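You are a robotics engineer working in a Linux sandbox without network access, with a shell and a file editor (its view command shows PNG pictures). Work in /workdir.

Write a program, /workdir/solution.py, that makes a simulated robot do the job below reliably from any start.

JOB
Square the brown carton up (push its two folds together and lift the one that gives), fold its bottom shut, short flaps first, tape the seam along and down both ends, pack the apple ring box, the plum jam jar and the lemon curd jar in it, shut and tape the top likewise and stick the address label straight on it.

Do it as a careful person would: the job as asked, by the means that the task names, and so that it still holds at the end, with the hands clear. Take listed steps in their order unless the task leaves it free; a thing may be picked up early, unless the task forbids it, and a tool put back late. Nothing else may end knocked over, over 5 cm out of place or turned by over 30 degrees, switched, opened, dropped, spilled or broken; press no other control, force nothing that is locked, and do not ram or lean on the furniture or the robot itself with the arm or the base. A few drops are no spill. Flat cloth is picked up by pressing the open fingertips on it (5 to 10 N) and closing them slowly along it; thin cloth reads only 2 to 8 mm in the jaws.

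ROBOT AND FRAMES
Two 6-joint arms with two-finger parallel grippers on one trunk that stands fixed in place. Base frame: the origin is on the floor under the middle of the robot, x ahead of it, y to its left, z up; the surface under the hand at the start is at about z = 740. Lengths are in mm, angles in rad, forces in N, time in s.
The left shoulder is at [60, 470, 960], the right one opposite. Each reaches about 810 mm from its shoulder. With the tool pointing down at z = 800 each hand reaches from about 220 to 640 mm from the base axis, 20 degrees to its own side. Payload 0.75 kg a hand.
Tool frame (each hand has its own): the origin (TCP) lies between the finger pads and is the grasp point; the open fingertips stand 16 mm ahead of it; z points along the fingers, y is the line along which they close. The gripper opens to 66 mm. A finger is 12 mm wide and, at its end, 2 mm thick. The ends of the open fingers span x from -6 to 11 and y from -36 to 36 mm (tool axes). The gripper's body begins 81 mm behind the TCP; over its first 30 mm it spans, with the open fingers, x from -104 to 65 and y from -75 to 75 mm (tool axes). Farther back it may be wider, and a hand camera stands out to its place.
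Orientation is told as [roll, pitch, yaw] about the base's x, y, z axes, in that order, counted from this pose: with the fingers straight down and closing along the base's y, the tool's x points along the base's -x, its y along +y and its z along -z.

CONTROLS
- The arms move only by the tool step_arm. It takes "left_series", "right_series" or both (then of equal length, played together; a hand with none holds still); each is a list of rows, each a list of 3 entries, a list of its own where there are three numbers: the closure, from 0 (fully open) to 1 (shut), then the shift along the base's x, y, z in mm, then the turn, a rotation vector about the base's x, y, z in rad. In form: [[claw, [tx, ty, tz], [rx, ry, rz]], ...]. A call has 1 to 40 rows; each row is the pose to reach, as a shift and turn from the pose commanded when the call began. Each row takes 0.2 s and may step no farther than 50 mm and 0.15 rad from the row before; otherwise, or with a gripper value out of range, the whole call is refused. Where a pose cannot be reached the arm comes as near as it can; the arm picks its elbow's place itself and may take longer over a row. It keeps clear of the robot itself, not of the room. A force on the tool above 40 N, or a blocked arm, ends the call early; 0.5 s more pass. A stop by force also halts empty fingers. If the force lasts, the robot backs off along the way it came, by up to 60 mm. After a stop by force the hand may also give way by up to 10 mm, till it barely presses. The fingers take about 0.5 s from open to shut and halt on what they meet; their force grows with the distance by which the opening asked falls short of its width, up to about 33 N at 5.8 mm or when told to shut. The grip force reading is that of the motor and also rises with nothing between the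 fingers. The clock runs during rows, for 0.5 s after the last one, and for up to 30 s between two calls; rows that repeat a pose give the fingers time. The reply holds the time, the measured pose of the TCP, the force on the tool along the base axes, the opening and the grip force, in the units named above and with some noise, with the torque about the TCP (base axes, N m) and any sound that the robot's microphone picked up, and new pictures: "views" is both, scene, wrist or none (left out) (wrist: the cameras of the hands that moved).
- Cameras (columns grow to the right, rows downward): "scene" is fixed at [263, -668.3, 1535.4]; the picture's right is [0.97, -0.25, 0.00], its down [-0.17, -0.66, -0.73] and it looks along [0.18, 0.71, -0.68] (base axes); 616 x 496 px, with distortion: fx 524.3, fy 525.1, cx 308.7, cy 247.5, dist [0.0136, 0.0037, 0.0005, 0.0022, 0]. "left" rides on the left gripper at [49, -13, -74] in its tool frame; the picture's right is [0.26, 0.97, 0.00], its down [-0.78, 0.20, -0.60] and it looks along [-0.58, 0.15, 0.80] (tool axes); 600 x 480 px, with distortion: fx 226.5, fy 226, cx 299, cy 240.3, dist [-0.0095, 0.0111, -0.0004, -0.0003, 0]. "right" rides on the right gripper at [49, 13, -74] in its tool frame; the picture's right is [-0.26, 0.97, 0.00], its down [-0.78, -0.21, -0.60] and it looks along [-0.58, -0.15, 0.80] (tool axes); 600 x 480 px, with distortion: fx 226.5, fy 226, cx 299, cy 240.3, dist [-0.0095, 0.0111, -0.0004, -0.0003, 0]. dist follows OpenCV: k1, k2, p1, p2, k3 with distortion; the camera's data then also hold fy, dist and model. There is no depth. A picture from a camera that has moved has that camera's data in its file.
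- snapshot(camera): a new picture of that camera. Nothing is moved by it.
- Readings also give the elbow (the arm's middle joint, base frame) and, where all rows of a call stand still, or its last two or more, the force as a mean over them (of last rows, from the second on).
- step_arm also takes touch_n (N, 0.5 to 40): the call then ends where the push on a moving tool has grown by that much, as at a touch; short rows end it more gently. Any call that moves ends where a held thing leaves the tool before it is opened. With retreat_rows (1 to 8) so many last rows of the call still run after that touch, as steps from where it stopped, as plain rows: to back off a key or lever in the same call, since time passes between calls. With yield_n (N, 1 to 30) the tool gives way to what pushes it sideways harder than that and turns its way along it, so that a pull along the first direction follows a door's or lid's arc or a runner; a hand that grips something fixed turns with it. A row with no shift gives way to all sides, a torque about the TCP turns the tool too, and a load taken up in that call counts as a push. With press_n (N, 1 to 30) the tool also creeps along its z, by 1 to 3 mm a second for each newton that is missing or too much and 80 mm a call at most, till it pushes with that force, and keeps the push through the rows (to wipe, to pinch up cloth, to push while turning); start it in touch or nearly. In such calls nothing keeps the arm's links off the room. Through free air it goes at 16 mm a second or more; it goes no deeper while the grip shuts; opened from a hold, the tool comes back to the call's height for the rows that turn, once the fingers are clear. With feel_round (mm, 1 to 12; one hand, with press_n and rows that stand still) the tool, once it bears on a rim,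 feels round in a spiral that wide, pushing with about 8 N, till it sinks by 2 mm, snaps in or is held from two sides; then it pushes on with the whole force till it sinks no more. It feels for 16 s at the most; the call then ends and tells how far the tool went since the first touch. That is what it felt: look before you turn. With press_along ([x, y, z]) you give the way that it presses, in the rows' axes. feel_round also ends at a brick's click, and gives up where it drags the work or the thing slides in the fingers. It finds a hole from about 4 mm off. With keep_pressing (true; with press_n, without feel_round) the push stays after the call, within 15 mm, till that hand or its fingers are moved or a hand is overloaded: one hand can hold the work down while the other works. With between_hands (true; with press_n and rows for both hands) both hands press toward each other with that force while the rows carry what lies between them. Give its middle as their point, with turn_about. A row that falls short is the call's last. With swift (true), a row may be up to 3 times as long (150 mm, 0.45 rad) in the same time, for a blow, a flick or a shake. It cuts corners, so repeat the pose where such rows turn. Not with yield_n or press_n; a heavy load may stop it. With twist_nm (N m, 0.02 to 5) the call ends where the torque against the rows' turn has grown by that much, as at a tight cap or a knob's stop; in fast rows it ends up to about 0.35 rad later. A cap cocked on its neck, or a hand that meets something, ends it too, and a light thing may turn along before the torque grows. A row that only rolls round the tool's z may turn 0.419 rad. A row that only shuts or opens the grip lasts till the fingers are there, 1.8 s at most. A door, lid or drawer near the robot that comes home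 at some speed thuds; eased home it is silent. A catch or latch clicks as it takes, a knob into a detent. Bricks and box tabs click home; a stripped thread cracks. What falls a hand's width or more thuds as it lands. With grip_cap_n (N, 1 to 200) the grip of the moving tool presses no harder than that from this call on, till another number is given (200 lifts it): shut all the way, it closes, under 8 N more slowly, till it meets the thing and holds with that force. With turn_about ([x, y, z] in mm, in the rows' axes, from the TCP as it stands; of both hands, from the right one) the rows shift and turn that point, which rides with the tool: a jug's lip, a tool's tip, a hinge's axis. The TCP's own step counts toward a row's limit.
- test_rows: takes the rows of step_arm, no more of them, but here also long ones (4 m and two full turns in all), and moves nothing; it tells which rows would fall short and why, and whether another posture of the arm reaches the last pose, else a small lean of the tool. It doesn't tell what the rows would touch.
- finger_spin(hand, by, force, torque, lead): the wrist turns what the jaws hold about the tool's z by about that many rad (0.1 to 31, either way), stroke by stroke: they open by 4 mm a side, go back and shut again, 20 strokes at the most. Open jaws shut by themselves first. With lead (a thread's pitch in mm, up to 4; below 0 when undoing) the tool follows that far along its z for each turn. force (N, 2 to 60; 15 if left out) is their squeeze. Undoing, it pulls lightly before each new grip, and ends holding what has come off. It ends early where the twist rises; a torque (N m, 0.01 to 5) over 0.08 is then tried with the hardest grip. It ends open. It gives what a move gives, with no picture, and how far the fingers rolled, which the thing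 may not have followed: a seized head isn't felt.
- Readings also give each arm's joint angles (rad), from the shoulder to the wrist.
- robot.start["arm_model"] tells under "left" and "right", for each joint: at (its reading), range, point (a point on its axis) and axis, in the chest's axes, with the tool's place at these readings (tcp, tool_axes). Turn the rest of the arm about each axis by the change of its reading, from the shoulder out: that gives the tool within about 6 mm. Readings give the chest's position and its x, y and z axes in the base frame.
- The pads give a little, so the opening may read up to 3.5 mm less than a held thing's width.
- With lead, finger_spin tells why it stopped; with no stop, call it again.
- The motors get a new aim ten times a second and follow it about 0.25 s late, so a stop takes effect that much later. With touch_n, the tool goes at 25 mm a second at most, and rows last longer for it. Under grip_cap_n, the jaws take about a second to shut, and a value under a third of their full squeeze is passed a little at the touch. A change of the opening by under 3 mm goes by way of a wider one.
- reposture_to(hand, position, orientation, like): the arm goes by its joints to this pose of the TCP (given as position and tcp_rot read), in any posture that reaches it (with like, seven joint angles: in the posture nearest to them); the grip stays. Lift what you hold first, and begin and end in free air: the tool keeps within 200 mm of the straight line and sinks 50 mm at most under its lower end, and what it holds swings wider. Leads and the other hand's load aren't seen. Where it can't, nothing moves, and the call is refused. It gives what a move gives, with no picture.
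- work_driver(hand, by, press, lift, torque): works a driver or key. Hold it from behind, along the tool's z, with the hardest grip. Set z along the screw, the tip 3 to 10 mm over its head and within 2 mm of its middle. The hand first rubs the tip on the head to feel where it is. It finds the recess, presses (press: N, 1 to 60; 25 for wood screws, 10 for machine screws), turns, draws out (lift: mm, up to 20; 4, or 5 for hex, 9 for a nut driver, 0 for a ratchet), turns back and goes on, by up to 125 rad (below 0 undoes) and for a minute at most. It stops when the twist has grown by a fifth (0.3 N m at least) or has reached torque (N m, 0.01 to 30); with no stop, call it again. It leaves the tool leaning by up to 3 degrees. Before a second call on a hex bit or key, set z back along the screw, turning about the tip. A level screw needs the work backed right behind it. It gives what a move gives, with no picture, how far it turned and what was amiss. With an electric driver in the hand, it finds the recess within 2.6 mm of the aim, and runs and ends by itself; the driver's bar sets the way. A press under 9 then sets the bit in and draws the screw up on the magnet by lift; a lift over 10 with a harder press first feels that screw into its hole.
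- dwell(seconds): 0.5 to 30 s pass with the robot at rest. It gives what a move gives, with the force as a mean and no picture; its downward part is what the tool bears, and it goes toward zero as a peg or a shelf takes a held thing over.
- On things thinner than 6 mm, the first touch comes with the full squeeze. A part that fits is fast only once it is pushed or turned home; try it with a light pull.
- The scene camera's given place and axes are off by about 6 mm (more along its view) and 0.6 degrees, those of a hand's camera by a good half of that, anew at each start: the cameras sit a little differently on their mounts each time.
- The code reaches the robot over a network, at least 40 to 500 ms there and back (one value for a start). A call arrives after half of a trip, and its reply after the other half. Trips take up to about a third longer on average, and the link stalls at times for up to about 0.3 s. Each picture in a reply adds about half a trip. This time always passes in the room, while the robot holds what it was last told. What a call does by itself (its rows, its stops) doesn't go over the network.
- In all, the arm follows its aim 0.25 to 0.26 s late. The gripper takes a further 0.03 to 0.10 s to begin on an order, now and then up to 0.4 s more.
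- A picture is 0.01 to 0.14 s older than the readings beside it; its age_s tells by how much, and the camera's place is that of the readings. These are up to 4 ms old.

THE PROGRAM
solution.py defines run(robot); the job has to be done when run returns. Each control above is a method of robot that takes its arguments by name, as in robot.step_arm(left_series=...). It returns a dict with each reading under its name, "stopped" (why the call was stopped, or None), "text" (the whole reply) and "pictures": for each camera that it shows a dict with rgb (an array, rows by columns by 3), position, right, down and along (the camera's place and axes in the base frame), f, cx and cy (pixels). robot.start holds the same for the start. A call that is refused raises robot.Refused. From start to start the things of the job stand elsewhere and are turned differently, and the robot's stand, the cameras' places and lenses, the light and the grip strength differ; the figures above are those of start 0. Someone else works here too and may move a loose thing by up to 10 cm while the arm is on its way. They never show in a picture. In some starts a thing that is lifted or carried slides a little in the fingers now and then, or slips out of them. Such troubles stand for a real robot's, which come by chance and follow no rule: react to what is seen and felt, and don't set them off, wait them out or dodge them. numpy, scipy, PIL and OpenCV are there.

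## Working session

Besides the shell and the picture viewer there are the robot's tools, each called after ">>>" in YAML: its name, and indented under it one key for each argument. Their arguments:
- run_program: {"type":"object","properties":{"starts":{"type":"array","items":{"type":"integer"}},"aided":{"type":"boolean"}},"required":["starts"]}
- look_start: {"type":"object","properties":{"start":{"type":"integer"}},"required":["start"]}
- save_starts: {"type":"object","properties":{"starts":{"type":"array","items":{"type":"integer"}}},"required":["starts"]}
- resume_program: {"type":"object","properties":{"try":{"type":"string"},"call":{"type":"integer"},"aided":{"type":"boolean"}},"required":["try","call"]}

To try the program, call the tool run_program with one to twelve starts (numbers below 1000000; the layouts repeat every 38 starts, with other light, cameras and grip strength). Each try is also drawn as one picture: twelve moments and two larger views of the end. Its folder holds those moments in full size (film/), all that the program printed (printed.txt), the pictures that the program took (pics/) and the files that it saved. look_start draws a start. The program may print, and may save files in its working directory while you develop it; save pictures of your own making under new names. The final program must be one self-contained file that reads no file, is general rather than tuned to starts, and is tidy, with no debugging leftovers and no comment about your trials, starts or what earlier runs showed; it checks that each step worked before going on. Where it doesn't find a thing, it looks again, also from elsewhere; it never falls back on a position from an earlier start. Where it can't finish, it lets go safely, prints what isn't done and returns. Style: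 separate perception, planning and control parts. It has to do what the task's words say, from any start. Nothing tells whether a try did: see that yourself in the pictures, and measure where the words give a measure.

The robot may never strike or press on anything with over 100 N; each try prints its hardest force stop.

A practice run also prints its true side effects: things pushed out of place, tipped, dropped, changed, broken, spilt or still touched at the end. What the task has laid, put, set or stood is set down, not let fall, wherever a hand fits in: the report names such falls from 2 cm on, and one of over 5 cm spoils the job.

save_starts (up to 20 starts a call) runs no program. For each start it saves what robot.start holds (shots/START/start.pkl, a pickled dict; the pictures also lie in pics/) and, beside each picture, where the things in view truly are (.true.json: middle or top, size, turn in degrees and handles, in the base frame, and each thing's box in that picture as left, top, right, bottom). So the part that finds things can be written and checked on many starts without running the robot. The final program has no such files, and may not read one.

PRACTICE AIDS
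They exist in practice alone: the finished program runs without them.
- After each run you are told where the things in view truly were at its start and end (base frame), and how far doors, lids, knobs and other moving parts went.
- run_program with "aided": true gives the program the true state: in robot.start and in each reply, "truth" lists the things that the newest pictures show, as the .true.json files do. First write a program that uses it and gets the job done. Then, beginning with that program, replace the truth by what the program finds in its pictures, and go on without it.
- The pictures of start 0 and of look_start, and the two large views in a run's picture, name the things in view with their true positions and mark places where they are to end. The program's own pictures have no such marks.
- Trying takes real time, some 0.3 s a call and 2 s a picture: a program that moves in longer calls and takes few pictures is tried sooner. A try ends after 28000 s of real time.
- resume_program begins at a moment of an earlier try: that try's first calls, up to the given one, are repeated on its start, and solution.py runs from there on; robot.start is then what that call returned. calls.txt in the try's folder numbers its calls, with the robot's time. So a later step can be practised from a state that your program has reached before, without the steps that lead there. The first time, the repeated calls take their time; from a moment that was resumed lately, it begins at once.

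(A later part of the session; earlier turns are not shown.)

```bash
cd /workdir; sed -n '1,/== 4/p' runs/057_start0/log.txt | cut -c1-190
```

```text
== 0 find the things #0 t=0 real=0
> survey #0 t=0
     cal [ 444.9 -146.7    0. ] [122, 145, 237, 172, 214, 127, 203, 233, 200, 261, 249, 124, 207, 183, 183, 137, 238]
     find #42 flat carton [467 -94 -89] err [ 1.1  0.3 -0. ] true [466 -94 -89 744 0]
     find #42 tape gun [493 -477 19] err [ 5.6  0.4 -0.2] true [487 -477 19 769 0]
     find #42 address label [571 247 -34] err [ 2.1 -1.  -0.1] true [569 248 -34 815 0]
     find #42 apple ring box [411 199 -69] err [ 3.4 -0.2 -0.2] true [408 199 111 771 0]
     find #42 plum jam jar [298 109 0] err [ 2.4 -0.  -0. ] true [296 109 28 775 0]
     find #42 lemon curd jar [312 196 -0] err [ 3.  -1.1 -0. ] true [309 197 20 775 0]
< survey  [466 -94 748 -89 0] lb=0 fb=0 bb=0 rb=-0 lw=2 lt=0 ft=0 bt=0 rt=-0
== 1 make room for the carton #42 t=117 real=260
> make_room #42 t=117
 > slide_flat_carton #42 t=117 [420 -130 -89]
     find #47 flat carton [467 -94 -89] err [ 1.   0.1 -0.1] true [466 -94 -89 744 0]
       #48 slide_flat:1660 l[366 253 996] m[0 2 1] F[-1 1 0] g66 r[468 -94 765] m[-1 0 -3] F[1 1 2] g66
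       #49 slide_flat:1661 l[366 253 996] m[-0 2 1] F[-1 0 -0] g66 r[467 -95 757] m[1 1 -3] F[0 -2 11] g66
       #50 slide_flat:1664 l[366 253 996] m[-0 2 1] F[-1 -0 -0] g66 r[455 -104 757] m[-2 -1 -3] F[7 4 4] g66
       #51 slide_flat:1664 l[366 253 996] m[-0 2 1] F[-1 0 0] g66 r[438 -116 757] m[1 0 -3] F[7 5 4] g65
       #52 slide_flat:1664 l[366 253 996] m[-0 2 1] F[-2 -0 -0] g66 r[427 -125 757] m[0 0 -3] F[6 5 4] g66
       #53 slide_flat:1664 l[366 253 996] m[-0 2 1] F[-0 0 -0] g66 r[421 -129 757] m[-1 -1 -3] F[6 5 4] g66
       #54 slide_flat:1665 l[366 253 996] m[-0 2 1] F[-1 -0 0] g66 r[421 -130 758] m[2 0 -1] F[-1 -0 -2] g66
       #55 slide_flat:1666 l[366 253 996] m[-0 2 1] F[-1 -0 0] g66 r[421 -130 876] m[2 1 1] F[-0 -1 -3] g66
     find #59 flat carton [424 -128 -88] err [ 4.2  0.2 -0.4] true [420 -128 -88 744 0]
 < slide_flat_carton  [420 -128 748 -88 0] lb=0 fb=0 bb=0 rb=-0 lw=2 lt=0 ft=0 bt=0 rt=-0
< make_room  [420 -128 748 -88 0] lb=0 fb=0 bb=0 rb=-0 lw=2 lt=0 ft=0 bt=0 rt=-0
== 2 square the carton up #59 t=180 real=357
> square_up #59 t=180
 > make_room #59 t=180
 < make_room  [420 -128 748 -88 0] lb=0 fb=0 bb=0 rb=-0 lw=2 lt=0 ft=0 bt=0 rt=-0
     find #64 flat carton [423 -128 -88] err [ 3.1 -0.4 -0.1] true [420 -128 -88 744 0]
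 > lift_fold #64 t=193 [423 -128 -88] 6.8 16
       #65 lift_fold:1718 l[416 74 762] m[0 1 -1] F[1 -0 2] g40 r[430 -327 762] m[-0 0 -0] F[-4 -1 2] g40
       #66 lift_fold:1719 l[417 68 741] m[-1 -1 -4] F[-8 10 9] g40 r[430 -322 750] m[-0 1 -1] F[-2 -0 2] g40
       #67 settle:1224 l[417 68 741] m[-1 -0 -4] F[-8 10 9] g41 r[430 -321 749] m[-0 -1 -0] F[-2 -1 1] g40
       #68 settle:1224 l[417 68 741] m[-1 -0 -4] F[-8 10 9] g41 r[430 -321 749] m[-1 -0 -0] F[-1 -0 4] g40
       #69 lift_fold:1721 l[421 68 742] m[-5 -3 -5] F[-4 15 8] g40 r[429 -314 749] m[0 -2 -0] F[-1 -10 4] g39
       #70 lift_fold:1726 l[422 68 742] m[-5 -3 -5] F[-6 16 9] g40 r[425 -311 774] m[4 -4 0] F[4 -11 -4] g39
       #71 lift_fold:1726 l[422 67 742] m[-6 -2 -5] F[-2 18 10] g40 r[422 -304 801] m[7 -8 -1] F[1 -13 -0] g40
 < lift_fold  [419 -123 774 -89 0] lb=0 fb=0 bb=0 rb=-0 lw=21 lt=0 ft=0 bt=0 rt=-0
       #72 squeeze:1677 l[416 68 746] m[0 -2 5] F[5 6 -6] g40 r[424 -288 829] m[4 -4 -1] F[-1 -10 1] g40
       #73 squeeze:1677 l[414 63 774] m[3 1 2] F[6 3 -4] g40 r[425 -277 849] m[3 -3 -2] F[-0 -8 2] g40
       #74 squeeze:1677 l[416 41 836] m[1 3 -1] F[3 4 -1] g40 r[425 -273 854] m[2 -2 -2] F[-1 -7 1] g40
       #75 squeeze:1677 l[414 4 884] m[5 5 -2] F[6 -1 0] g40 r[425 -239 882] m[2 -5 -5] F[0 -4 2] g40
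       #76 squeeze:1677 l[418 -35 915] m[2 1 2] F[-4 12 0] g40 r[421 -192 899] m[4 -1 -1] F[-4 -12 4] g40
       #77 squeeze:1677 l[417 -36 934] m[2 2 2] F[-0 7 -2] g40 r[420 -192 914] m[5 -1 5] F[0 -7 -6] g40
       #78 squeeze:1677 l[388 77 936] m[4 2 0] F[6 6 -1] g40 r[386 -79 915] m[6 -1 3] F[-5 -11 -1] g40
       #79 squeeze:1677 l[390 79 917] m[2 1 -1] F[-0 12 5] g40 r[387 -78 898] m[5 -2 1] F[0 -11 3] g40
       #80 squeeze:1677 l[387 43 934] m[5 3 0] F[-3 2 -0] g40 r[386 -127 876] m[6 -4 -0] F[0 -1 2] g40
       #81 squeeze:1677 l[389 20 942] m[3 1 0] F[-3 4 2] g40 r[387 -171 832] m[5 -3 0] F[-0 0 1] g40
       #82 squeeze:1677 l[392 12 946] m[-0 -1 -1] F[-4 4 1] g40 r[390 -192 799] m[2 1 1] F[0 1 1] g40
       #83 square_up:1709 l[392 11 946] m[0 -1 -1] F[-4 3 2] g40 r[390 -226 800] m[2 -1 1] F[3 1 -4] g40
       #84 square_up:1710 l[390 45 959] m[2 1 2] F[4 -3 -2] g40 r[389 -236 859] m[3 -0 2] F[2 1 -3] g40
       #85 square_up:1711 l[371 105 1011] m[1 0 0] F[4 -2 -1] g40 r[370 -287 950] m[2 0 0] F[1 0 -3] g40
< square_up  [386 -123 848 0 78] lb=0 fb=0 bb=0 rb=-0 lw=78 lt=0 ft=0 bt=0 rt=-0
== 3 stand the carton bottom up #85 t=235 real=471
> roll #85 t=235
     carton #88 24 [388 -124 0 11] moved [-9 26 0] err [ 2.2 -0.9  0.4] share 0.57 n 240 (0, 'open', 'open') lb=0 fb=0 bb=0 rb=-0 lw=78 lt=0 ft=0 bt=0 rt=-0
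     carton #97 24 [387 -124 0 12] moved [-0 -0 -0] err [ 1.8 -0.9  0.2] share 0.62 n 206 (0, 'open', 'open') lb=0 fb=0 bb=0 rb=-0 lw=78 lt=0 ft=0 bt=0 rt=-0
       #98 roll:1771 l[368 -3 900] m[-1 -0 -2] F[-2 2 3] g52 r[368 -246 899] m[0 1 -1] F[-2 -0 2] g52
       #99 roll:1773 l[374 -38 900] m[-7 -4 -2] F[-2 6 2] g52 r[372 -213 897] m[-5 7 1] F[-3 -6 4] g53
       #100 roll:1774 l[369 -41 901] m[-2 -1 -3] F[-3 10 4] g52 r[373 -211 897] m[-6 5 1] F[-1 -11 4] g53
       #101 roll:1782 l[442 -36 935] m[-2 -2 -4] F[-3 13 2] g52 r[443 -205 933] m[-3 3 -2] F[-3 -11 3] g52
       #102 roll:1786 l[442 -36 934] m[-2 -2 -11] F[1 11 8] g52 r[442 -205 930] m[-2 3 -7] F[0 -11 10] g53
       #103 roll:1786 l[439 -36 929] m[1 -2 -14] F[0 10 10] g53 r[440 -206 921] m[-0 4 -6] F[-2 -12 10] g53
       #104 roll:1786 l[438 -36 921] m[2 -2 -14] F[1 10 10] g53 r[441 -206 913] m[-1 4 -6] F[-1 -12 10] g53
       #105 roll:1786 l[434 -38 907] m[6 0 -8] F[1 10 7] g53 r[441 -206 898] m[-1 4 1] F[1 -11 2] g52
       #106 roll:1786 l[432 -39 899] m[8 1 -8] F[-1 9 6] g53 r[441 -207 890] m[-1 5 0] F[2 -10 1] g52
       #107 roll:1786 l[431 -40 892] m[9 2 -10] F[-2 10 7] g53 r[442 -207 883] m[-2 5 -1] F[1 -11 2] g53
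       #108 roll:1786 l[429 -41 881] m[11 3 -7] F[-1 8 5] g53 r[441 -207 873] m[-1 5 1] F[1 -10 1] g53
       #109 roll:1792 l[437 -34 876] m[3 -4 -1] F[0 2 1] g52 r[437 -203 872] m[3 1 3] F[-0 -2 1] g53
       #110 leave_wall:1798 l[435 -8 872] m[5 -2 2] F[5 -4 -3] g52 r[434 -228 874] m[6 -2 1] F[4 0 -3] g53
       #111 leave_wall:1798 l[425 37 942] m[5 -2 2] F[4 -4 -2] g52 r[425 -273 944] m[5 -2 0] F[5 1 -3] g53
< roll  [408 -115 851 -1 91] lb=0 fb=0 bb=0 rb=-0 lw=91 lt=0 ft=0 bt=-0 rt=-0
== 4 fold the bottom shut #111 t=286 real=569
```

View /workdir/runs/057_start0/film.png

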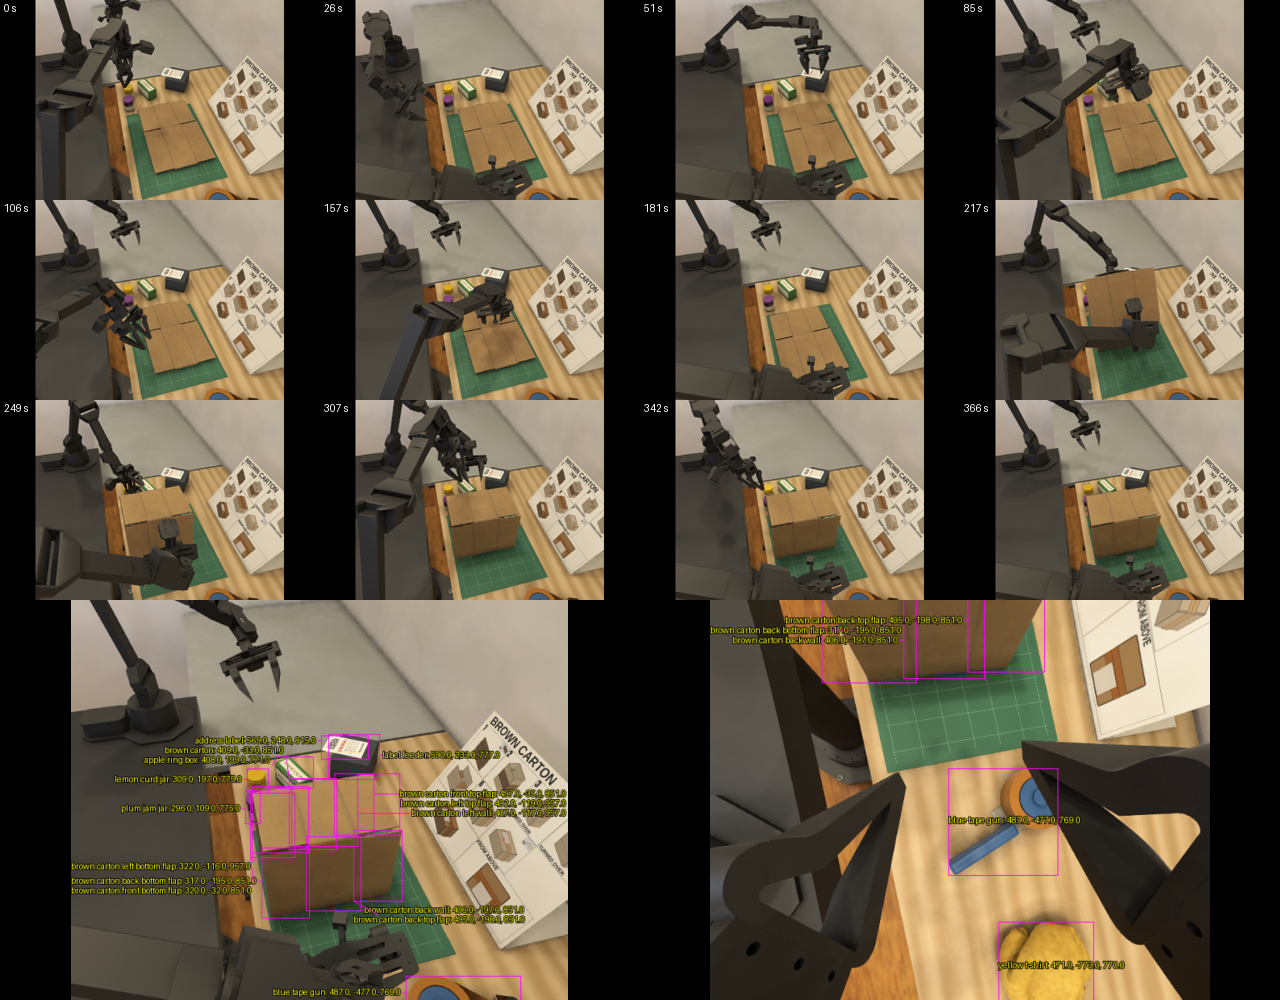

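```bash
cd /workdir; sed -n '/== 2/,$p' runs/057_start12/log.txt | cut -c1-170 | tail -16; echo; sed -n '/== 1/,/== 3/p' runs/057_start2/log.txt | grep -E "find|slide_flat_c|squeeze|1664" | cut -c1-150 | awk 'NR<14 || NR>40' ; grep -h "carton #" runs/057_start{2,10,19,33}/log.txt | grep "(0," | cut -c1-130
```

```text
 < make_room  [404 -244 748 89 0] lb=0 fb=0 bb=0 rb=-0 lw=2 lt=0 ft=0 bt=0 rt=-0
     find #44 flat carton [399 -245 -91] err [-4.6 -1.4 -0.5] true [404 -244 -90 744 0]
 > lift_fold #44 t=121 [399 -245 -91] 6.8 16
       #45 lift_fold:1718 l[400 -41 757] m[2 -1 4] F[-1 2 1] g39 r[396 -443 762] m[1 0 -0] F[0 -0 2] g39
       #46 lift_fold:1719 l[406 -50 743] m[-5 1 -7] F[-8 13 11] g38 r[399 -440 750] m[-1 1 -1] F[-6 -1 10] g40
       #47 settle:1224 l[406 -50 743] m[-5 1 -7] F[-9 13 10] g38 r[399 -440 750] m[-1 2 -1] F[1 -6 14] g40
       #48 settle:1224 l[406 -50 743] m[-5 1 -7] F[-8 13 10] g38 r[399 -440 750] m[-1 2 -1] F[1 -6 15] g40
       #49 lift_fold:1721 l[403 -56 743] m[-2 4 -6] F[-1 9 9] g40 r[399 -436 751] m[-1 3 -2] F[3 -13 6] g39
       #50 lift_fold:1726 l[404 -55 743] m[-3 3 -6] F[-0 13 10] g40 r[396 -432 773] m[2 1 2] F[1 -16 -2] g39
       #51 lift_fold:1726 l[404 -55 743] m[-3 3 -6] F[-4 20 10] g40 r[396 -426 800] m[1 -3 0] F[3 -17 1] g39
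 < lift_fold  [398 -244 773 88 0] lb=0 fb=0 bb=0 rb=-0 lw=20 lt=0 ft=0 bt=0 rt=-0
       #52 squeeze:1677 l[401 -52 743] m[1 1 7] F[10 0 -4] g40 r[396 -409 828] m[2 -1 1] F[4 -13 3] g39
       #53 squeeze:1677 l[397 -49 744] m[4 -4 32] F[17 -12 -7] g40 r[397 -395 847] m[1 -2 -1] F[4 -10 4] g39
   txt #54 stops so far: 1 | stopped in row 8 (left hand): the arm was blocked (hand on something outside); the commanded pose is now the measured one
       #54 squeeze:1677 l[397 -48 752] m[0 0 0] F[3 -2 -0] g39 r[396 -395 851] m[0 0 0] F[-2 -2 0] g39
FAIL stopped in row 8 (left hand): the arm was blocked (hand on something outside); the commanded pose is now the measured one square_up:1700/squeeze:1677/go:2217/go:1283

 > slide_flat_carton #39 t=89 [420 -205 -90]
     find #44 flat carton [447 -229 -106] err [ 2.5  0.5 -0.3] true [445 -230 -106 744 0]
       #47 slide_flat:1664 l[362 255 999] m[4 1 -2] F[1 -1 0] g66 r[440 -222 757] m[-1 0 -3] F[1 -3 6] g66
       #48 slide_flat:1664 l[362 255 999] m[4 1 -3] F[0 -0 -0] g66 r[431 -215 757] m[-0 -0 -3] F[6 0 6] g66
       #49 slide_flat:1664 l[362 255 999] m[4 1 -3] F[1 0 0] g66 r[426 -210 757] m[-2 1 -3] F[4 -2 7] g66
       #50 slide_flat:1664 l[362 255 999] m[4 1 -3] F[1 -0 -0] g66 r[420 -204 758] m[0 -1 -4] F[4 -1 5] g66
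     find #56 flat carton [423 -213 -106] err [ 3.2  0.7 -0.5] true [420 -214 -106 744 0]
 < slide_flat_carton  [420 -214 748 74 0] lb=0 fb=0 bb=0 rb=0 lw=2 lt=0 ft=0 bt=0 rt=-0
 > slide_flat_carton #56 t=145 [420 -205 -90]
     find #61 flat carton [423 -213 -107] err [ 3.3  0.5 -0.6] true [420 -214 -106 744 0]
       #64 slide_flat:1664 l[362 255 1000] m[4 1 -3] F[0 -0 0] g66 r[426 -210 757] m[-4 -1 -3] F[-1 -6 14] g66
       #65 slide_flat:1664 l[362 254 1000] m[4 1 -3] F[0 -0 -1] g66 r[426 -208 757] m[-4 -1 -3] F[0 -3 12] g66
       #66 slide_flat:1664 l[362 254 1000] m[4 1 -3] F[1 -1 -0] g66 r[423 -205 758] m[-3 -1 -4] F[4 -0 12] g65
     find #129 flat carton [398 -190 -104] err [ 3.6 -1.2 -0.2] true [395 -189 -104 744 0]
       #137 squeeze:1677 l[444 -1 744] m[2 -0 6] F[10 4 -6] g40 r[356 -346 829] m[2 -3 -0] F[-4 -10 1] g40
       #138 squeeze:1677 l[443 -5 775] m[2 1 1] F[11 0 -4] g40 r[359 -335 848] m[2 -2 -1] F[-3 -9 2] g40
       #139 squeeze:1677 l[437 -27 839] m[3 4 -4] F[2 6 -1] g40 r[362 -330 854] m[1 -1 -2] F[-4 -7 2] g40
       #140 squeeze:1677 l[425 -62 886] m[7 5 -4] F[7 -3 -0] g40 r[369 -301 879] m[1 -2 -2] F[-1 -4 1] g40
       #141 squeeze:1677 l[419 -99 916] m[2 0 -0] F[-2 14 -0] g40 r[381 -252 898] m[2 -1 0] F[-7 -11 4] g40
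       #142 squeeze:1677 l[418 -99 935] m[3 1 1] F[3 7 -3] g40 r[378 -251 915] m[5 -2 4] F[-3 -6 -6] g40
       #143 squeeze:1677 l[389 78 935] m[3 2 1] F[4 5 -1] g40 r[386 -80 915] m[6 0 3] F[-4 -10 -2] g40
       #144 squeeze:1677 l[390 78 919] m[2 1 -3] F[-1 10 6] g40 r[387 -79 898] m[5 -1 0] F[-3 -11 4] g40
       #145 squeeze:1677 l[386 42 935] m[6 5 -1] F[-4 3 0] g40 r[387 -127 877] m[5 -4 -1] F[1 -0 1] g40
       #146 squeeze:1677 l[388 20 943] m[4 2 -1] F[-3 3 1] g40 r[390 -172 832] m[2 -2 0] F[1 -0 1] g40
       #147 squeeze:1677 l[392 12 947] m[-0 -1 -1] F[-4 4 0] g40 r[391 -192 799] m[1 0 2] F[1 0 1] g40
     carton #153 24 [397 -123 -3 8] moved [0 27 -3] err [  6.4 -12.1  -3.9] share 0.41 n 159 (0, 'open', 'open') lb=0 fb=0 bb=0 rb
     carton #162 24 [394 -114 2 5] moved [-3 9 5] err [ 3.4 -2.7  0.8] share 0.63 n 179 (0, 'open', 'open') lb=0 fb=0 bb=0 rb=0 lw
     carton #167 24 [395 -114 2 5] moved [0 -0 0] err [ 3.7 -2.7  0.9] share 0.63 n 177 (0, 'open', 'open') lb=0 fb=0 bb=0 rb=0 lw
     carton #70 24 [387 -118 -1 7] moved [-10 32 -1] err [-5.8 -6.3 -2. ] share 0.42 n 197 (0, 'open', 'open') lb=0 fb=0 bb=0 rb=0
     carton #79 24 [389 -112 0 5] moved [2 6 2] err [-3.7 -0.2 -0.1] share 0.63 n 215 (0, 'open', 'open') lb=0 fb=0 bb=0 rb=0 lw=8
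     carton #85 24 [388 -120 0 8] moved [-9 30 0] err [-3.1 -3.2  0.1] share 0.67 n 248 (0, 'open', 'open') lb=0 fb=0 bb=0 rb=-0 l
     carton #94 24 [391 -119 1 9] moved [2 0 1] err [-0.9 -2.9  0.9] share 0.72 n 194 (0, 'open', 'open') lb=0 fb=0 bb=0 rb=-0 lw=
     carton #85 24 [390 -132 -1 8] moved [-7 32 -1] err [-1.6 -6.  -0.1] share 0.58 n 234 (0, 'open', 'open') lb=0 fb=0 bb=0 rb=-0
     carton #94 24 [389 -136 -0 10] moved [-1 -3 0] err [-2.9 -9.2  0.3] share 0.76 n 215 (0, 'open', 'open') lb=0 fb=0 bb=0 rb=-0
```

```bash
cd /workdir; ls; wc -l src/*.py dev/*.py; cat dev/build.sh; cat dev/x3.py
```

```text
__pycache__
data
dev
pics
runs
shots
solution.py
src
start0
tmp
   214 src/0_geometry.py
   252 src/1_view.py
   277 src/2_things.py
    86 src/3_route.py
   290 src/4_plan.py
   273 src/5_control.py
   729 src/6_job.py
    24 dev/base0.py
    90 dev/cal.py
    28 dev/cal2.py
    24 dev/cal3.py
    14 dev/cal4.py
    14 dev/e1.py
    15 dev/e10.py
    15 dev/e11.py
    19 dev/e2.py
    10 dev/e3.py
    16 dev/e4.py
    30 dev/e5.py
    22 dev/e6.py
    14 dev/e7.py
    31 dev/e8.py
    19 dev/e9.py
    26 dev/fake.py
    12 dev/gun.py
    13 dev/gv.py
   115 dev/hook.py
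     6 dev/je.py
   249 dev/job.py
    50 dev/kin.py
   182 dev/lib.py
    39 dev/plan.py
    66 dev/sim.py
    30 dev/sq_ok.py
    13 dev/sv.py
    23 dev/vis.py
    16 dev/x1.py
    17 dev/x2.py
     1 dev/x3.py
  3364 total
#!/bin/bash
# build.sh            -> final solution.py
# build.sh dev [exp]  -> with harness (and an experiment that overrides run)
cd /workdir; cat src/[0-9]*.py > tmp/sol.py
if [ "$1" = dev ]; then cat tmp/sol.py dev/hook.py ${2:+dev/$2.py} > solution.py; cat tmp/sol.py dev/hook.py > tmp/sold.py; else cp tmp/sol.py solution.py; fi
python3 -m py_compile solution.py
STOP=99
```

```bash
cd /workdir; cat src/0_geometry.py src/1_view.py
```

```text
"""Erect a carton, tape its bottom, pack it, tape its top and label it.

Parts: geometry, perception (what is where), planning (poses and routes),
control (talking to the robot) and the job's steps.  Lengths are in mm,
forces in N and angles in degrees, except joint angles, which are in rad.
"""
import itertools
from collections import namedtuple

import cv2
import numpy as np
from scipy.ndimage import map_coordinates
from scipy.optimize import least_squares
from scipy.spatial.transform import Rotation


class Trouble(Exception):
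    """A step did not work."""


class Unreachable(Trouble):
    """The arm cannot get there."""


class Stopped(Trouble):
    """The robot ended a move early."""


# =============================================================================
# Geometry
# =============================================================================

LEFT, RIGHT = HANDS = ("left", "right")
X, Y, Z = np.eye(3)
ZERO = np.zeros(3)
FLAT = X + Y
DOWN = np.diag([-1.0, 1.0, -1.0])
FINGERTIP = np.array([2.75, 0.0, 16.0])    # middle of the fingers' ends, tool frame
TABLE, MAT = 740.0, 742.0

Pose = namedtuple("Pose", "p R")
Box = namedtuple("Box", "centre half R")


def vec(*numbers):
    return np.array(numbers, float)


def unit(v):
    return np.asarray(v, float) / np.linalg.norm(v)


def unit_rows(v):
    return v / (np.linalg.norm(v, axis=-1, keepdims=True) + 1e-9)


def norm(v):
    return float(np.linalg.norm(v))


def sin(degrees):
    return np.sin(np.radians(degrees))


def cos(degrees):
    return np.cos(np.radians(degrees))


def spin(vector):
    """Matrix of a rotation vector."""
    return cv2.Rodrigues(np.asarray(vector, float).reshape(3, 1).copy())[0]


def spin_of(R):
    """Rotation vector of a matrix."""
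    return Rotation.from_matrix(R).as_rotvec()


def turn(axis, degrees):
    return spin(axis * np.radians(degrees))


def heading(degrees):
    return vec(cos(degrees), sin(degrees), 0)


def azimuth(v):
    return float(np.degrees(np.arctan2(v[1], v[0])))


def wrapped(degrees, period=360):
    return (degrees + period / 2) % period - period / 2


def level(p, z):
    """The point at height z above or below p."""
    return vec(p[0], p[1], z)


def lean(toward, tilt):
    """Tool axes with the fingers down, tilted toward a heading and closing across it."""
    z, y = toward * sin(tilt) - Z * cos(tilt), np.cross(Z, toward)
    return np.column_stack([np.cross(y, z), y, z])


def tip(p, R):
    """Pose that puts the end of the tool's axis at p."""
    return Pose(p - R[:, 2] * FINGERTIP[2], R)


def moved(pose, shift):
    return Pose(pose.p + shift, pose.R)


def between(a, b, share):
    return Pose(a.p + (b.p - a.p) * share, spin(spin_of(b.R @ a.R.T) * share) @ a.R)


def box(centre, size, yaw=0):
    return Box(np.asarray(centre, float), vec(*size) / 2, turn(Z, yaw))


def slab(x0, x1, y0, y1, top):
    return box(vec(x0 + x1, y0 + y1, top) / 2, (x1 - x0, y1 - y0, top))


def about(axis, angle):
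    """Rotation about y (axis 1) or z (axis 2), for one angle or an array of them."""
    i, j = (0, 1) if axis == 2 else (2, 0)
    R = np.zeros(np.shape(angle) + (3, 3))
    R[..., axis, axis] = 1
    R[..., i, i] = R[..., j, j] = np.cos(angle)
    R[..., j, i] = np.sin(angle)
    R[..., i, j] = -R[..., j, i]
    return R


class Chain:
    """Kinematics of one arm: joint readings to the tool's pose and back."""

    LOW = vec(-3.054, -1.815, 0.035, -3.054, -1.833, -3.054)
    HIGH = vec(3.054, 1.222, 3.107, 3.054, 2.199, 3.054)
    UPPER_ARM, FOREARM, HAND = vec(60, 0, 300), 300.0, 200.0

    def __init__(self, hand, offsets=np.zeros(6), shift=ZERO):
        self.sign = -1 if hand == LEFT else 1
        self.offsets = offsets
        self.shoulder = vec(60, -470 * self.sign, 960) + shift

    def links(self, q):
        """Elbow, wrist, tool centre and tool axes, for one posture or an array of them."""
        q = np.moveaxis(q + self.offsets, -1, 0)
        upper = about(2, self.sign * q[0]) @ about(1, q[1])
        fore = upper @ about(1, q[2])
        R = fore @ about(2, self.sign * q[3]) @ about(1, q[4]) @ about(2, self.sign * q[5])
        elbow = self.shoulder + upper @ self.UPPER_ARM
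        wrist = elbow + fore[..., 2] * self.FOREARM
        return elbow, wrist, wrist + R[..., 2] * self.HAND, R

    def pose(self, q):
        return Pose(*self.links(q)[2:])

    def solve(self, pose, flipped):
        """Joint readings for a pose with the wrist bent one way or the other, or None."""
        w = pose.p - pose.R[:, 2] * self.HAND - self.shoulder
        upper, crook = norm(self.UPPER_ARM), np.arctan2(self.UPPER_ARM[0], self.UPPER_ARM[2])
        cosine = (w @ w - upper ** 2 - self.FOREARM ** 2) / (2 * upper * self.FOREARM)
        if abs(cosine) > 1:
            return None
        bend, waist = np.arccos(cosine), np.arctan2(w[1], w[0])
        shoulder = (np.arctan2(np.hypot(w[0], w[1]), w[2]) - crook
                    - np.arctan2(self.FOREARM * np.sin(bend), upper + self.FOREARM * cosine))
        M = (about(2, waist) @ about(1, shoulder + bend + crook)).T @ pose.R
        roll, twist = np.arctan2(M[1, 2], M[0, 2]), np.arctan2(M[2, 1], -M[2, 0])
        pitch = np.arccos(np.clip(M[2, 2], -1, 1))
        if flipped:
            roll, pitch, twist = roll + np.pi, -pitch, twist + np.pi
        q = vec(self.sign * waist, shoulder, bend + crook, self.sign * roll, pitch, self.sign * twist)
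        return wrapped(q - self.offsets, 2 * np.pi)

    def nearest(self, pose, near):
        found = [q for q in (self.solve(pose, False), self.solve(pose, True)) if q is not None]
        return min(found, key=lambda q: np.abs(q - near).sum(), default=None)

    def room(self, q):
        """How far a posture is from the nearest joint limit."""
        return -1.0 if q is None else float(min((q - self.LOW).min(), (self.HIGH - q).min()))

    def balls(self, q, hand_balls):
        """Middles and radii of balls that cover the arm and its hand."""
        elbow, wrist, p, R = self.links(np.atleast_2d(q))
        k = np.linspace(0, 1, 7)[:, None]
        middles = np.concatenate([self.shoulder + k[3:6] * (elbow - self.shoulder)[:, None],
                                  elbow[:, None] + k * (wrist - elbow)[:, None],
                                  p[:, None] + hand_balls[:, :3] @ R.transpose(0, 2, 1)], axis=1)
        return middles, np.r_[np.full(10, 38.0), hand_balls[:, 3]]


def gripper_balls(hand, gap):
    """Balls (x, y, z, radius; tool frame) that cover a gripper and its cameras."""
    half = gap / 2
    balls = [(0, 0, -180, 30), (0, 0, -140, 30), (0, 0, -100, 30), (-80, 0, -120, 33),
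             (-45, 0, -118, 20), (52, -13 if hand == LEFT else 13, -79, 19)]
    for s in (1, -1):
        balls += [(0, 58 * s, -93, 25), (0, 30 * s, -93, 25), (0, (half + 10) * s, -55, 26),
                  (1, (half + 7) * s, -27, 18), (2, (half + 4) * s, -6, 11),
                  (2.7, (half + 1) * s, 10, 6.5)]
    return np.array(balls, float)


def distances(points, thing):
    """Signed distances of points from a box."""
    out = np.abs((points - thing.centre) @ thing.R) - thing.half
    return np.linalg.norm(np.maximum(out, 0), axis=-1) + np.minimum(out.max(axis=-1), 0)


# =============================================================================
# Perception: pictures and calibration
# =============================================================================

def sample(image, uv):
    return map_coordinates(image, [uv[..., 1], uv[..., 0]], order=1, mode="nearest")


class View:
    """A picture, the camera that took it and the balls that cover the arms."""

    def __init__(self, name, picture, blockers, arm=None):
        self.name, self.rgb, self.blockers = name, np.asarray(picture["rgb"]), blockers
        self.K = np.array([[picture["f"], 0, picture["cx"]],
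                           [0, picture.get("fy", picture["f"]), picture["cy"]], [0, 0, 1]])
        self.distortion = np.array(picture.get("dist", np.zeros(5)), float)
        u, _, vt = np.linalg.svd(np.column_stack([picture[k] for k in ("right", "down", "along")]))
        self.p, self.R = self.given = Pose(np.array(picture["position"], float), u @ vt)
        if arm:
            p, R = arm.read_pose
            self.q, self.given = arm.q, Pose((self.p - p) @ R, R.T @ self.R)

    def corrected(self, errors):
        """Place the camera, given the errors of its mount and, before them, of its arm."""
        p, R = self.given.p + errors[-6:-3], spin(errors[-3:]) @ self.given.R
        if self.name in HANDS:
            self.tool = Chain(self.name, errors[:6], errors[6:9]).pose(self.q)
            p, R = self.tool.p + self.tool.R @ p, self.tool.R @ R
        self.p, self.R = p, R
        return self

    def project(self, points):
        local = (points - self.p) @ self.R
        depth = np.maximum(local[..., 2], 1e-3)
        x, y = local[..., 0] / depth, local[..., 1] / depth
        r2 = np.minimum(x * x + y * y, 4)
        k1, k2, p1, p2, k3 = self.distortion
        gain = 1 + r2 * (k1 + r2 * (k2 + r2 * k3))
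        u = x * gain + 2 * p1 * x * y + p2 * (r2 + 2 * x * x)
        v = y * gain + 2 * p2 * x * y + p1 * (r2 + 2 * y * y)
        return np.stack([self.K[0, 0] * u + self.K[0, 2], self.K[1, 1] * v + self.K[1, 2]], axis=-1)

    def rays(self, uv):
        """Directions of pixels in the camera's own axes."""
        xy = cv2.undistortPoints(np.array(uv, float).reshape(-1, 1, 2), self.K, self.distortion)[:, 0]
        return np.column_stack([xy, np.ones(len(xy))])

    def on_plane(self, rays, z):
        d = rays @ self.R.T
        return self.p + d * ((z - self.p[2]) / np.minimum(d[:, 2], -1e-3))[:, None]

    def inside(self, uv, border=2):
        return ((uv > border) & (uv < np.array(self.rgb.shape[1::-1]) - 1 - border)).all(axis=-1)

    def greenness(self):
        rgb = self.rgb.astype(np.float32)
        return (rgb[..., 1] - rgb[..., 0]) / (rgb.sum(axis=2) + 10)

    def sees(self, points, panels=()):
        """Which points are in the picture and hidden neither by an arm nor by a panel."""
        sight = points - self.p
        far = np.linalg.norm(sight, axis=-1)
        sight = sight / far[..., None]
        seen = self.inside(self.project(points)) & (far * (sight @ self.R[:, 2]) > 20)
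        for *middle, radius in self.blockers:
            to_ball = middle - self.p
            if norm(to_ball) > radius:
                along = sight @ to_ball
                seen &= (along < 0) | (along > far) | (to_ball @ to_ball - along ** 2 > radius ** 2)
        for corner, side, other in panels:
            normal = np.cross(side, other)
            along = (corner - self.p) @ normal / (sight @ normal + 1e-9)
            at = (self.p - corner + sight * along[..., None]) @ np.linalg.pinv([side, other])
            seen &= (along < 0) | (along > far - 7) | (np.abs(at - 0.5) > 0.49).any(axis=-1)
        return seen

    def profiles(self, points, tangents, offsets):
        """Pixels of points on edges, the edges' normals and the colours along these."""
        uv = self.project(points)
        along = self.project(points + tangents) - uv
        along /= np.linalg.norm(along, axis=1, keepdims=True) + 1e-9
        across = along[:, ::-1] * (1, -1)
        outward = self.project(points + np.cross(tangents, Z)) - uv
        across[(outward * across).sum(axis=1) < 0] *= -1
        grid = uv[:, None] + offsets[:, None] * across[:, None]
        image = self.rgb.astype(np.float32)
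        colours = sum(cv2.remap(image, np.float32(grid + k * along[:, None]), None, cv2.INTER_LINEAR)
                      for k in (-1.5, 0, 1.5)) / 3
        seen = self.inside(grid).all(axis=1) & ((points - self.p) @ self.R[:, 2] > 25)
        return uv, across, colours, seen


def dotted(a, b, spacing=8):
    """Points along a line, each with the line's direction."""
    a, b = np.asarray(a, float), np.asarray(b, float)
    count = max(2, int(norm(b - a) / spacing + 0.01))
    points = a + (np.arange(count)[:, None] + 0.5) / count * (b - a)
    return np.hstack([points, np.tile(unit(b - a), (count, 1))])


def placed(lines, p, R):
    return np.hstack([p + lines[:, :3] @ R.T, lines[:, 3:] @ R.T])


def peaks(scores, offsets):
    """Place and height of each row's highest score; no height where that is at an end."""
    best = scores.argmax(axis=1)
    i, row = np.clip(best, 1, scores.shape[1] - 2), np.arange(len(scores))
    before, at, after = scores[row, i - 1], scores[row, i], scores[row, i + 1]
    shift = np.clip(0.5 * (before - after) / np.minimum(before - 2 * at + after, -1e-6), -0.6, 0.6)
    return offsets[i] + shift * (offsets[1] - offsets[0]), np.where(best == i, at, 0)


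MAT_HALF = vec(170, 210)
MAT_CORNERS = [vec(170 * a, 210 * b, MAT - 1) for a, b in ((-1, -1), (1, -1), (1, 1), (-1, 1))]
MAT_BORDER = np.vstack([dotted(MAT_CORNERS[i - 1], MAT_CORNERS[i]) for i in range(4)])
MAT_LINES = np.vstack([MAT_BORDER]
                      + [dotted((-153, y, MAT), (153, y, MAT)) for y in range(-175, 176, 50)]
                      + [dotted((x, -193, MAT), (x, 193, MAT)) for x in range(-150, 151, 50)])
FINGER_LINES = np.vstack([dotted((a[0], a[1] * side, 16), (b[0], b[1] * side, 16), 1.2) for side in (1, -1)
                          for a, b in (((1, 33), (7.5, 33)), ((8.5, 35.5), (6.8, 42)))])
ARM_DOUBT = np.r_[np.radians([1, 0.6, 0.6, 2.5, 2.5, 2.5]), [3] * 3, [2.5] * 3, np.radians([0.35] * 3)]
SCENE_DOUBT = np.r_[[6] * 3, np.radians([0.6] * 3)]


def green_outline(view):
    """Rays to where green ends on a lighter ground, and the base axis that each edge faces."""
    green = cv2.GaussianBlur(view.greenness(), (0, 0), 1.5)
    mask = cv2.morphologyEx(np.uint8(green > 0.05), cv2.MORPH_OPEN, np.ones((4, 4)))
    uv = np.argwhere(mask > cv2.erode(mask, np.ones((3, 3))))[::3, ::-1].astype(float)
    uv = np.vstack([uv, [[0.0, 0.0]]])
    out = -np.stack([sample(g, uv) for g in np.gradient(green)[::-1]], axis=1)
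    out *= 3 / (np.linalg.norm(out, axis=1, keepdims=True) + 1e-9)
    light = view.rgb.mean(axis=2)
    rays = view.rays(uv)
    points = view.on_plane(rays, MAT)
    along = (view.on_plane(view.rays(uv + out[:, ::-1] * (1, -1)), MAT) - points)[:, :2]
    facing = along[:, ::-1] * (1, -1) / (np.linalg.norm(along, axis=1, keepdims=True) + 1e-9)
    facing *= np.sign(((view.on_plane(view.rays(uv + out), MAT) - points)[:, :2] * facing)
                      .sum(axis=1, keepdims=True))
    good = (view.inside(uv, 5) & (sample(green, uv - out) > 0.09) & (sample(green, uv + out) < -0.02)
            & (sample(light, uv + out) > sample(light, uv - out)) & (np.abs(facing).max(axis=1) > 0.95))
    return rays[good], np.round(facing[good])


def rough_mat(views):
    """Middle of the green mat, which lies square to the table."""
    green, votes, faces = [], [], []
    for view in views:
        uv = np.argwhere(view.greenness()[::4, ::4] > 0.1)[:, ::-1] * 4
        rays, facing = green_outline(view)
        if len(uv) and len(rays):
            green.append(view.on_plane(view.rays(uv), MAT)[:, :2])
            votes.append(view.on_plane(rays, MAT)[:, :2] - facing * MAT_HALF)
            faces.append(facing)
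    if sum(map(len, votes)) < 40:
        return None
    green, votes, faces = np.vstack(green), np.vstack(votes), np.vstack(faces)
    trials, middle = np.arange(-600, 800, 4.0)[:, None], np.zeros(3)
    for axis in (0, 1):
        covered = (np.abs(green[:, axis] - trials) < MAT_HALF[axis] + 10).mean(axis=1)
        agreed = np.exp(-((votes[faces[:, axis] != 0, axis] - trials) / 12) ** 2).sum(axis=1)
        middle[axis] = trials[np.argmax(covered + 0.3 * agreed / (agreed.max() + 1)), 0]
    return middle


def mat_marks(view, middle, reach):
    """Where the mat's border and grid show: model points, their pixels and their normals."""
    offsets = np.arange(-reach - 3, reach + 3.1, 0.5)
    uv, across, colours, seen = view.profiles(MAT_LINES[:, :3] + middle, MAT_LINES[:, 3:], offsets)
    green = (colours[..., 1] - colours[..., 0]) / (colours.sum(axis=2) + 10)
    light = np.log(colours.mean(axis=2) + 5)
    red = colours[..., 0] / (colours[..., 0].mean(axis=1, keepdims=True) + 5)
    border = (red[:, 8:-4] - red[:, 4:-8]) / 0.25 * ((green[:, :-12] > 0.07) & (green[:, 12:] < 0))
    line = ((light[:, 6:-6] - np.maximum(light[:, 2:-10], light[:, 10:-2])) / 0.05
            * ((green[:, :-12] > 0.07) & (green[:, 12:] > 0.07)))
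    is_border = np.arange(len(uv))[:, None] < len(MAT_BORDER)
    shift, height = peaks(np.where(is_border, border, line), offsets[6:-6])
    good = seen & (height > 1)
    return MAT_LINES[good, :3], (uv + shift[:, None] * across)[good], across[good]


def finger_marks(view):
    """Where the ends of the open fingers show: tool points, their pixels and their normals."""
    if view.name not in HANDS:
        return np.zeros((0, 3)), np.zeros((0, 2)), np.zeros((0, 2))
    lines = placed(FINGER_LINES, *view.tool)
    offsets = np.arange(-11, 11.1, 0.5)
    uv, across, colours, seen = view.profiles(lines[:, :3], lines[:, 3:], offsets)
    light = colours.mean(axis=2)
    step = np.abs(light[:, 4:] - light[:, :-4]) * (light.min(axis=1, keepdims=True) < 70)
    shift, height = peaks(step, offsets[2:-2])
    good = seen & (height > 25)
    return FINGER_LINES[good, :3], (uv + shift[:, None] * across)[good], across[good]


def softened(miss):
    """Misses, in units of their noise, with less weight for the wide ones."""
    return 0.3 * miss / np.sqrt(np.sqrt(1 + miss ** 2) * (1 + np.abs(miss) / 4))


def calibrate(views, middle):
    """Fit the errors of arms and cameras, and the mat's place, to pictures of the mat.

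    Returns the errors by camera, the mat's middle and each picture's count of fitting marks.
    """
    parts = {"scene": slice(2, 8), LEFT: slice(8, 23), RIGHT: slice(23, 38)}
    doubt = np.r_[40, 40, SCENE_DOUBT, ARM_DOUBT, ARM_DOUBT]

    def place(x):
        for view in views:
            view.corrected((x * doubt)[parts[view.name]])
        return middle + np.r_[x[:2] * doubt[:2], 0]

    def improve(x, misses, noise):
        def cost(x):
            centre = place(x)
            miss = np.concatenate([misses(i, view, centre) for i, view in enumerate(views)]) / noise
            return np.r_[softened(miss), x]
        return least_squares(cost, x, max_nfev=8).x

    def off_outline(i, view, centre):
        rays, facing = outlines[i]
        return ((view.on_plane(rays, MAT) - centre)[:, :2] * facing - np.abs(facing) * MAT_HALF).sum(axis=1)

    def off_marks(i, view, centre):
        points, uv, across = marks[i]
        return ((view.project(points + centre) - uv) * across).sum(axis=1)

    def off_marks_and_fingers(i, view, centre):
        points, uv, across = fingers[i]
        off = (view.project(view.tool.p + points @ view.tool.R.T) - uv) * across if len(uv) else uv
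        return np.r_[off_marks(i, view, centre), 0.4 * off.sum(axis=1)]

    x = np.zeros(len(doubt))
    centre = place(x)
    found = [green_outline(view) for view in views]
    for gate in (90, 25, 8):
        outlines = found
        near = [np.abs(off_outline(i, view, centre)) < gate for i, view in enumerate(views)]
        outlines = [(rays[k], facing[k]) for (rays, facing), k in zip(found, near)]
        x = improve(x, off_outline, gate / 6)
        centre = place(x)
    for reach in (4, 2):
        marks = [mat_marks(view, centre, reach) for view in views]
        fingers = [finger_marks(view) for view in views]
        x = improve(x, off_marks_and_fingers, reach / 8)
        centre = place(x)
    counts = [int((np.abs(off_marks(i, view, centre)) < 0.5).sum()) for i, view in enumerate(views)]
    return {name: (x * doubt)[part] for name, part in parts.items()}, centre, counts
```

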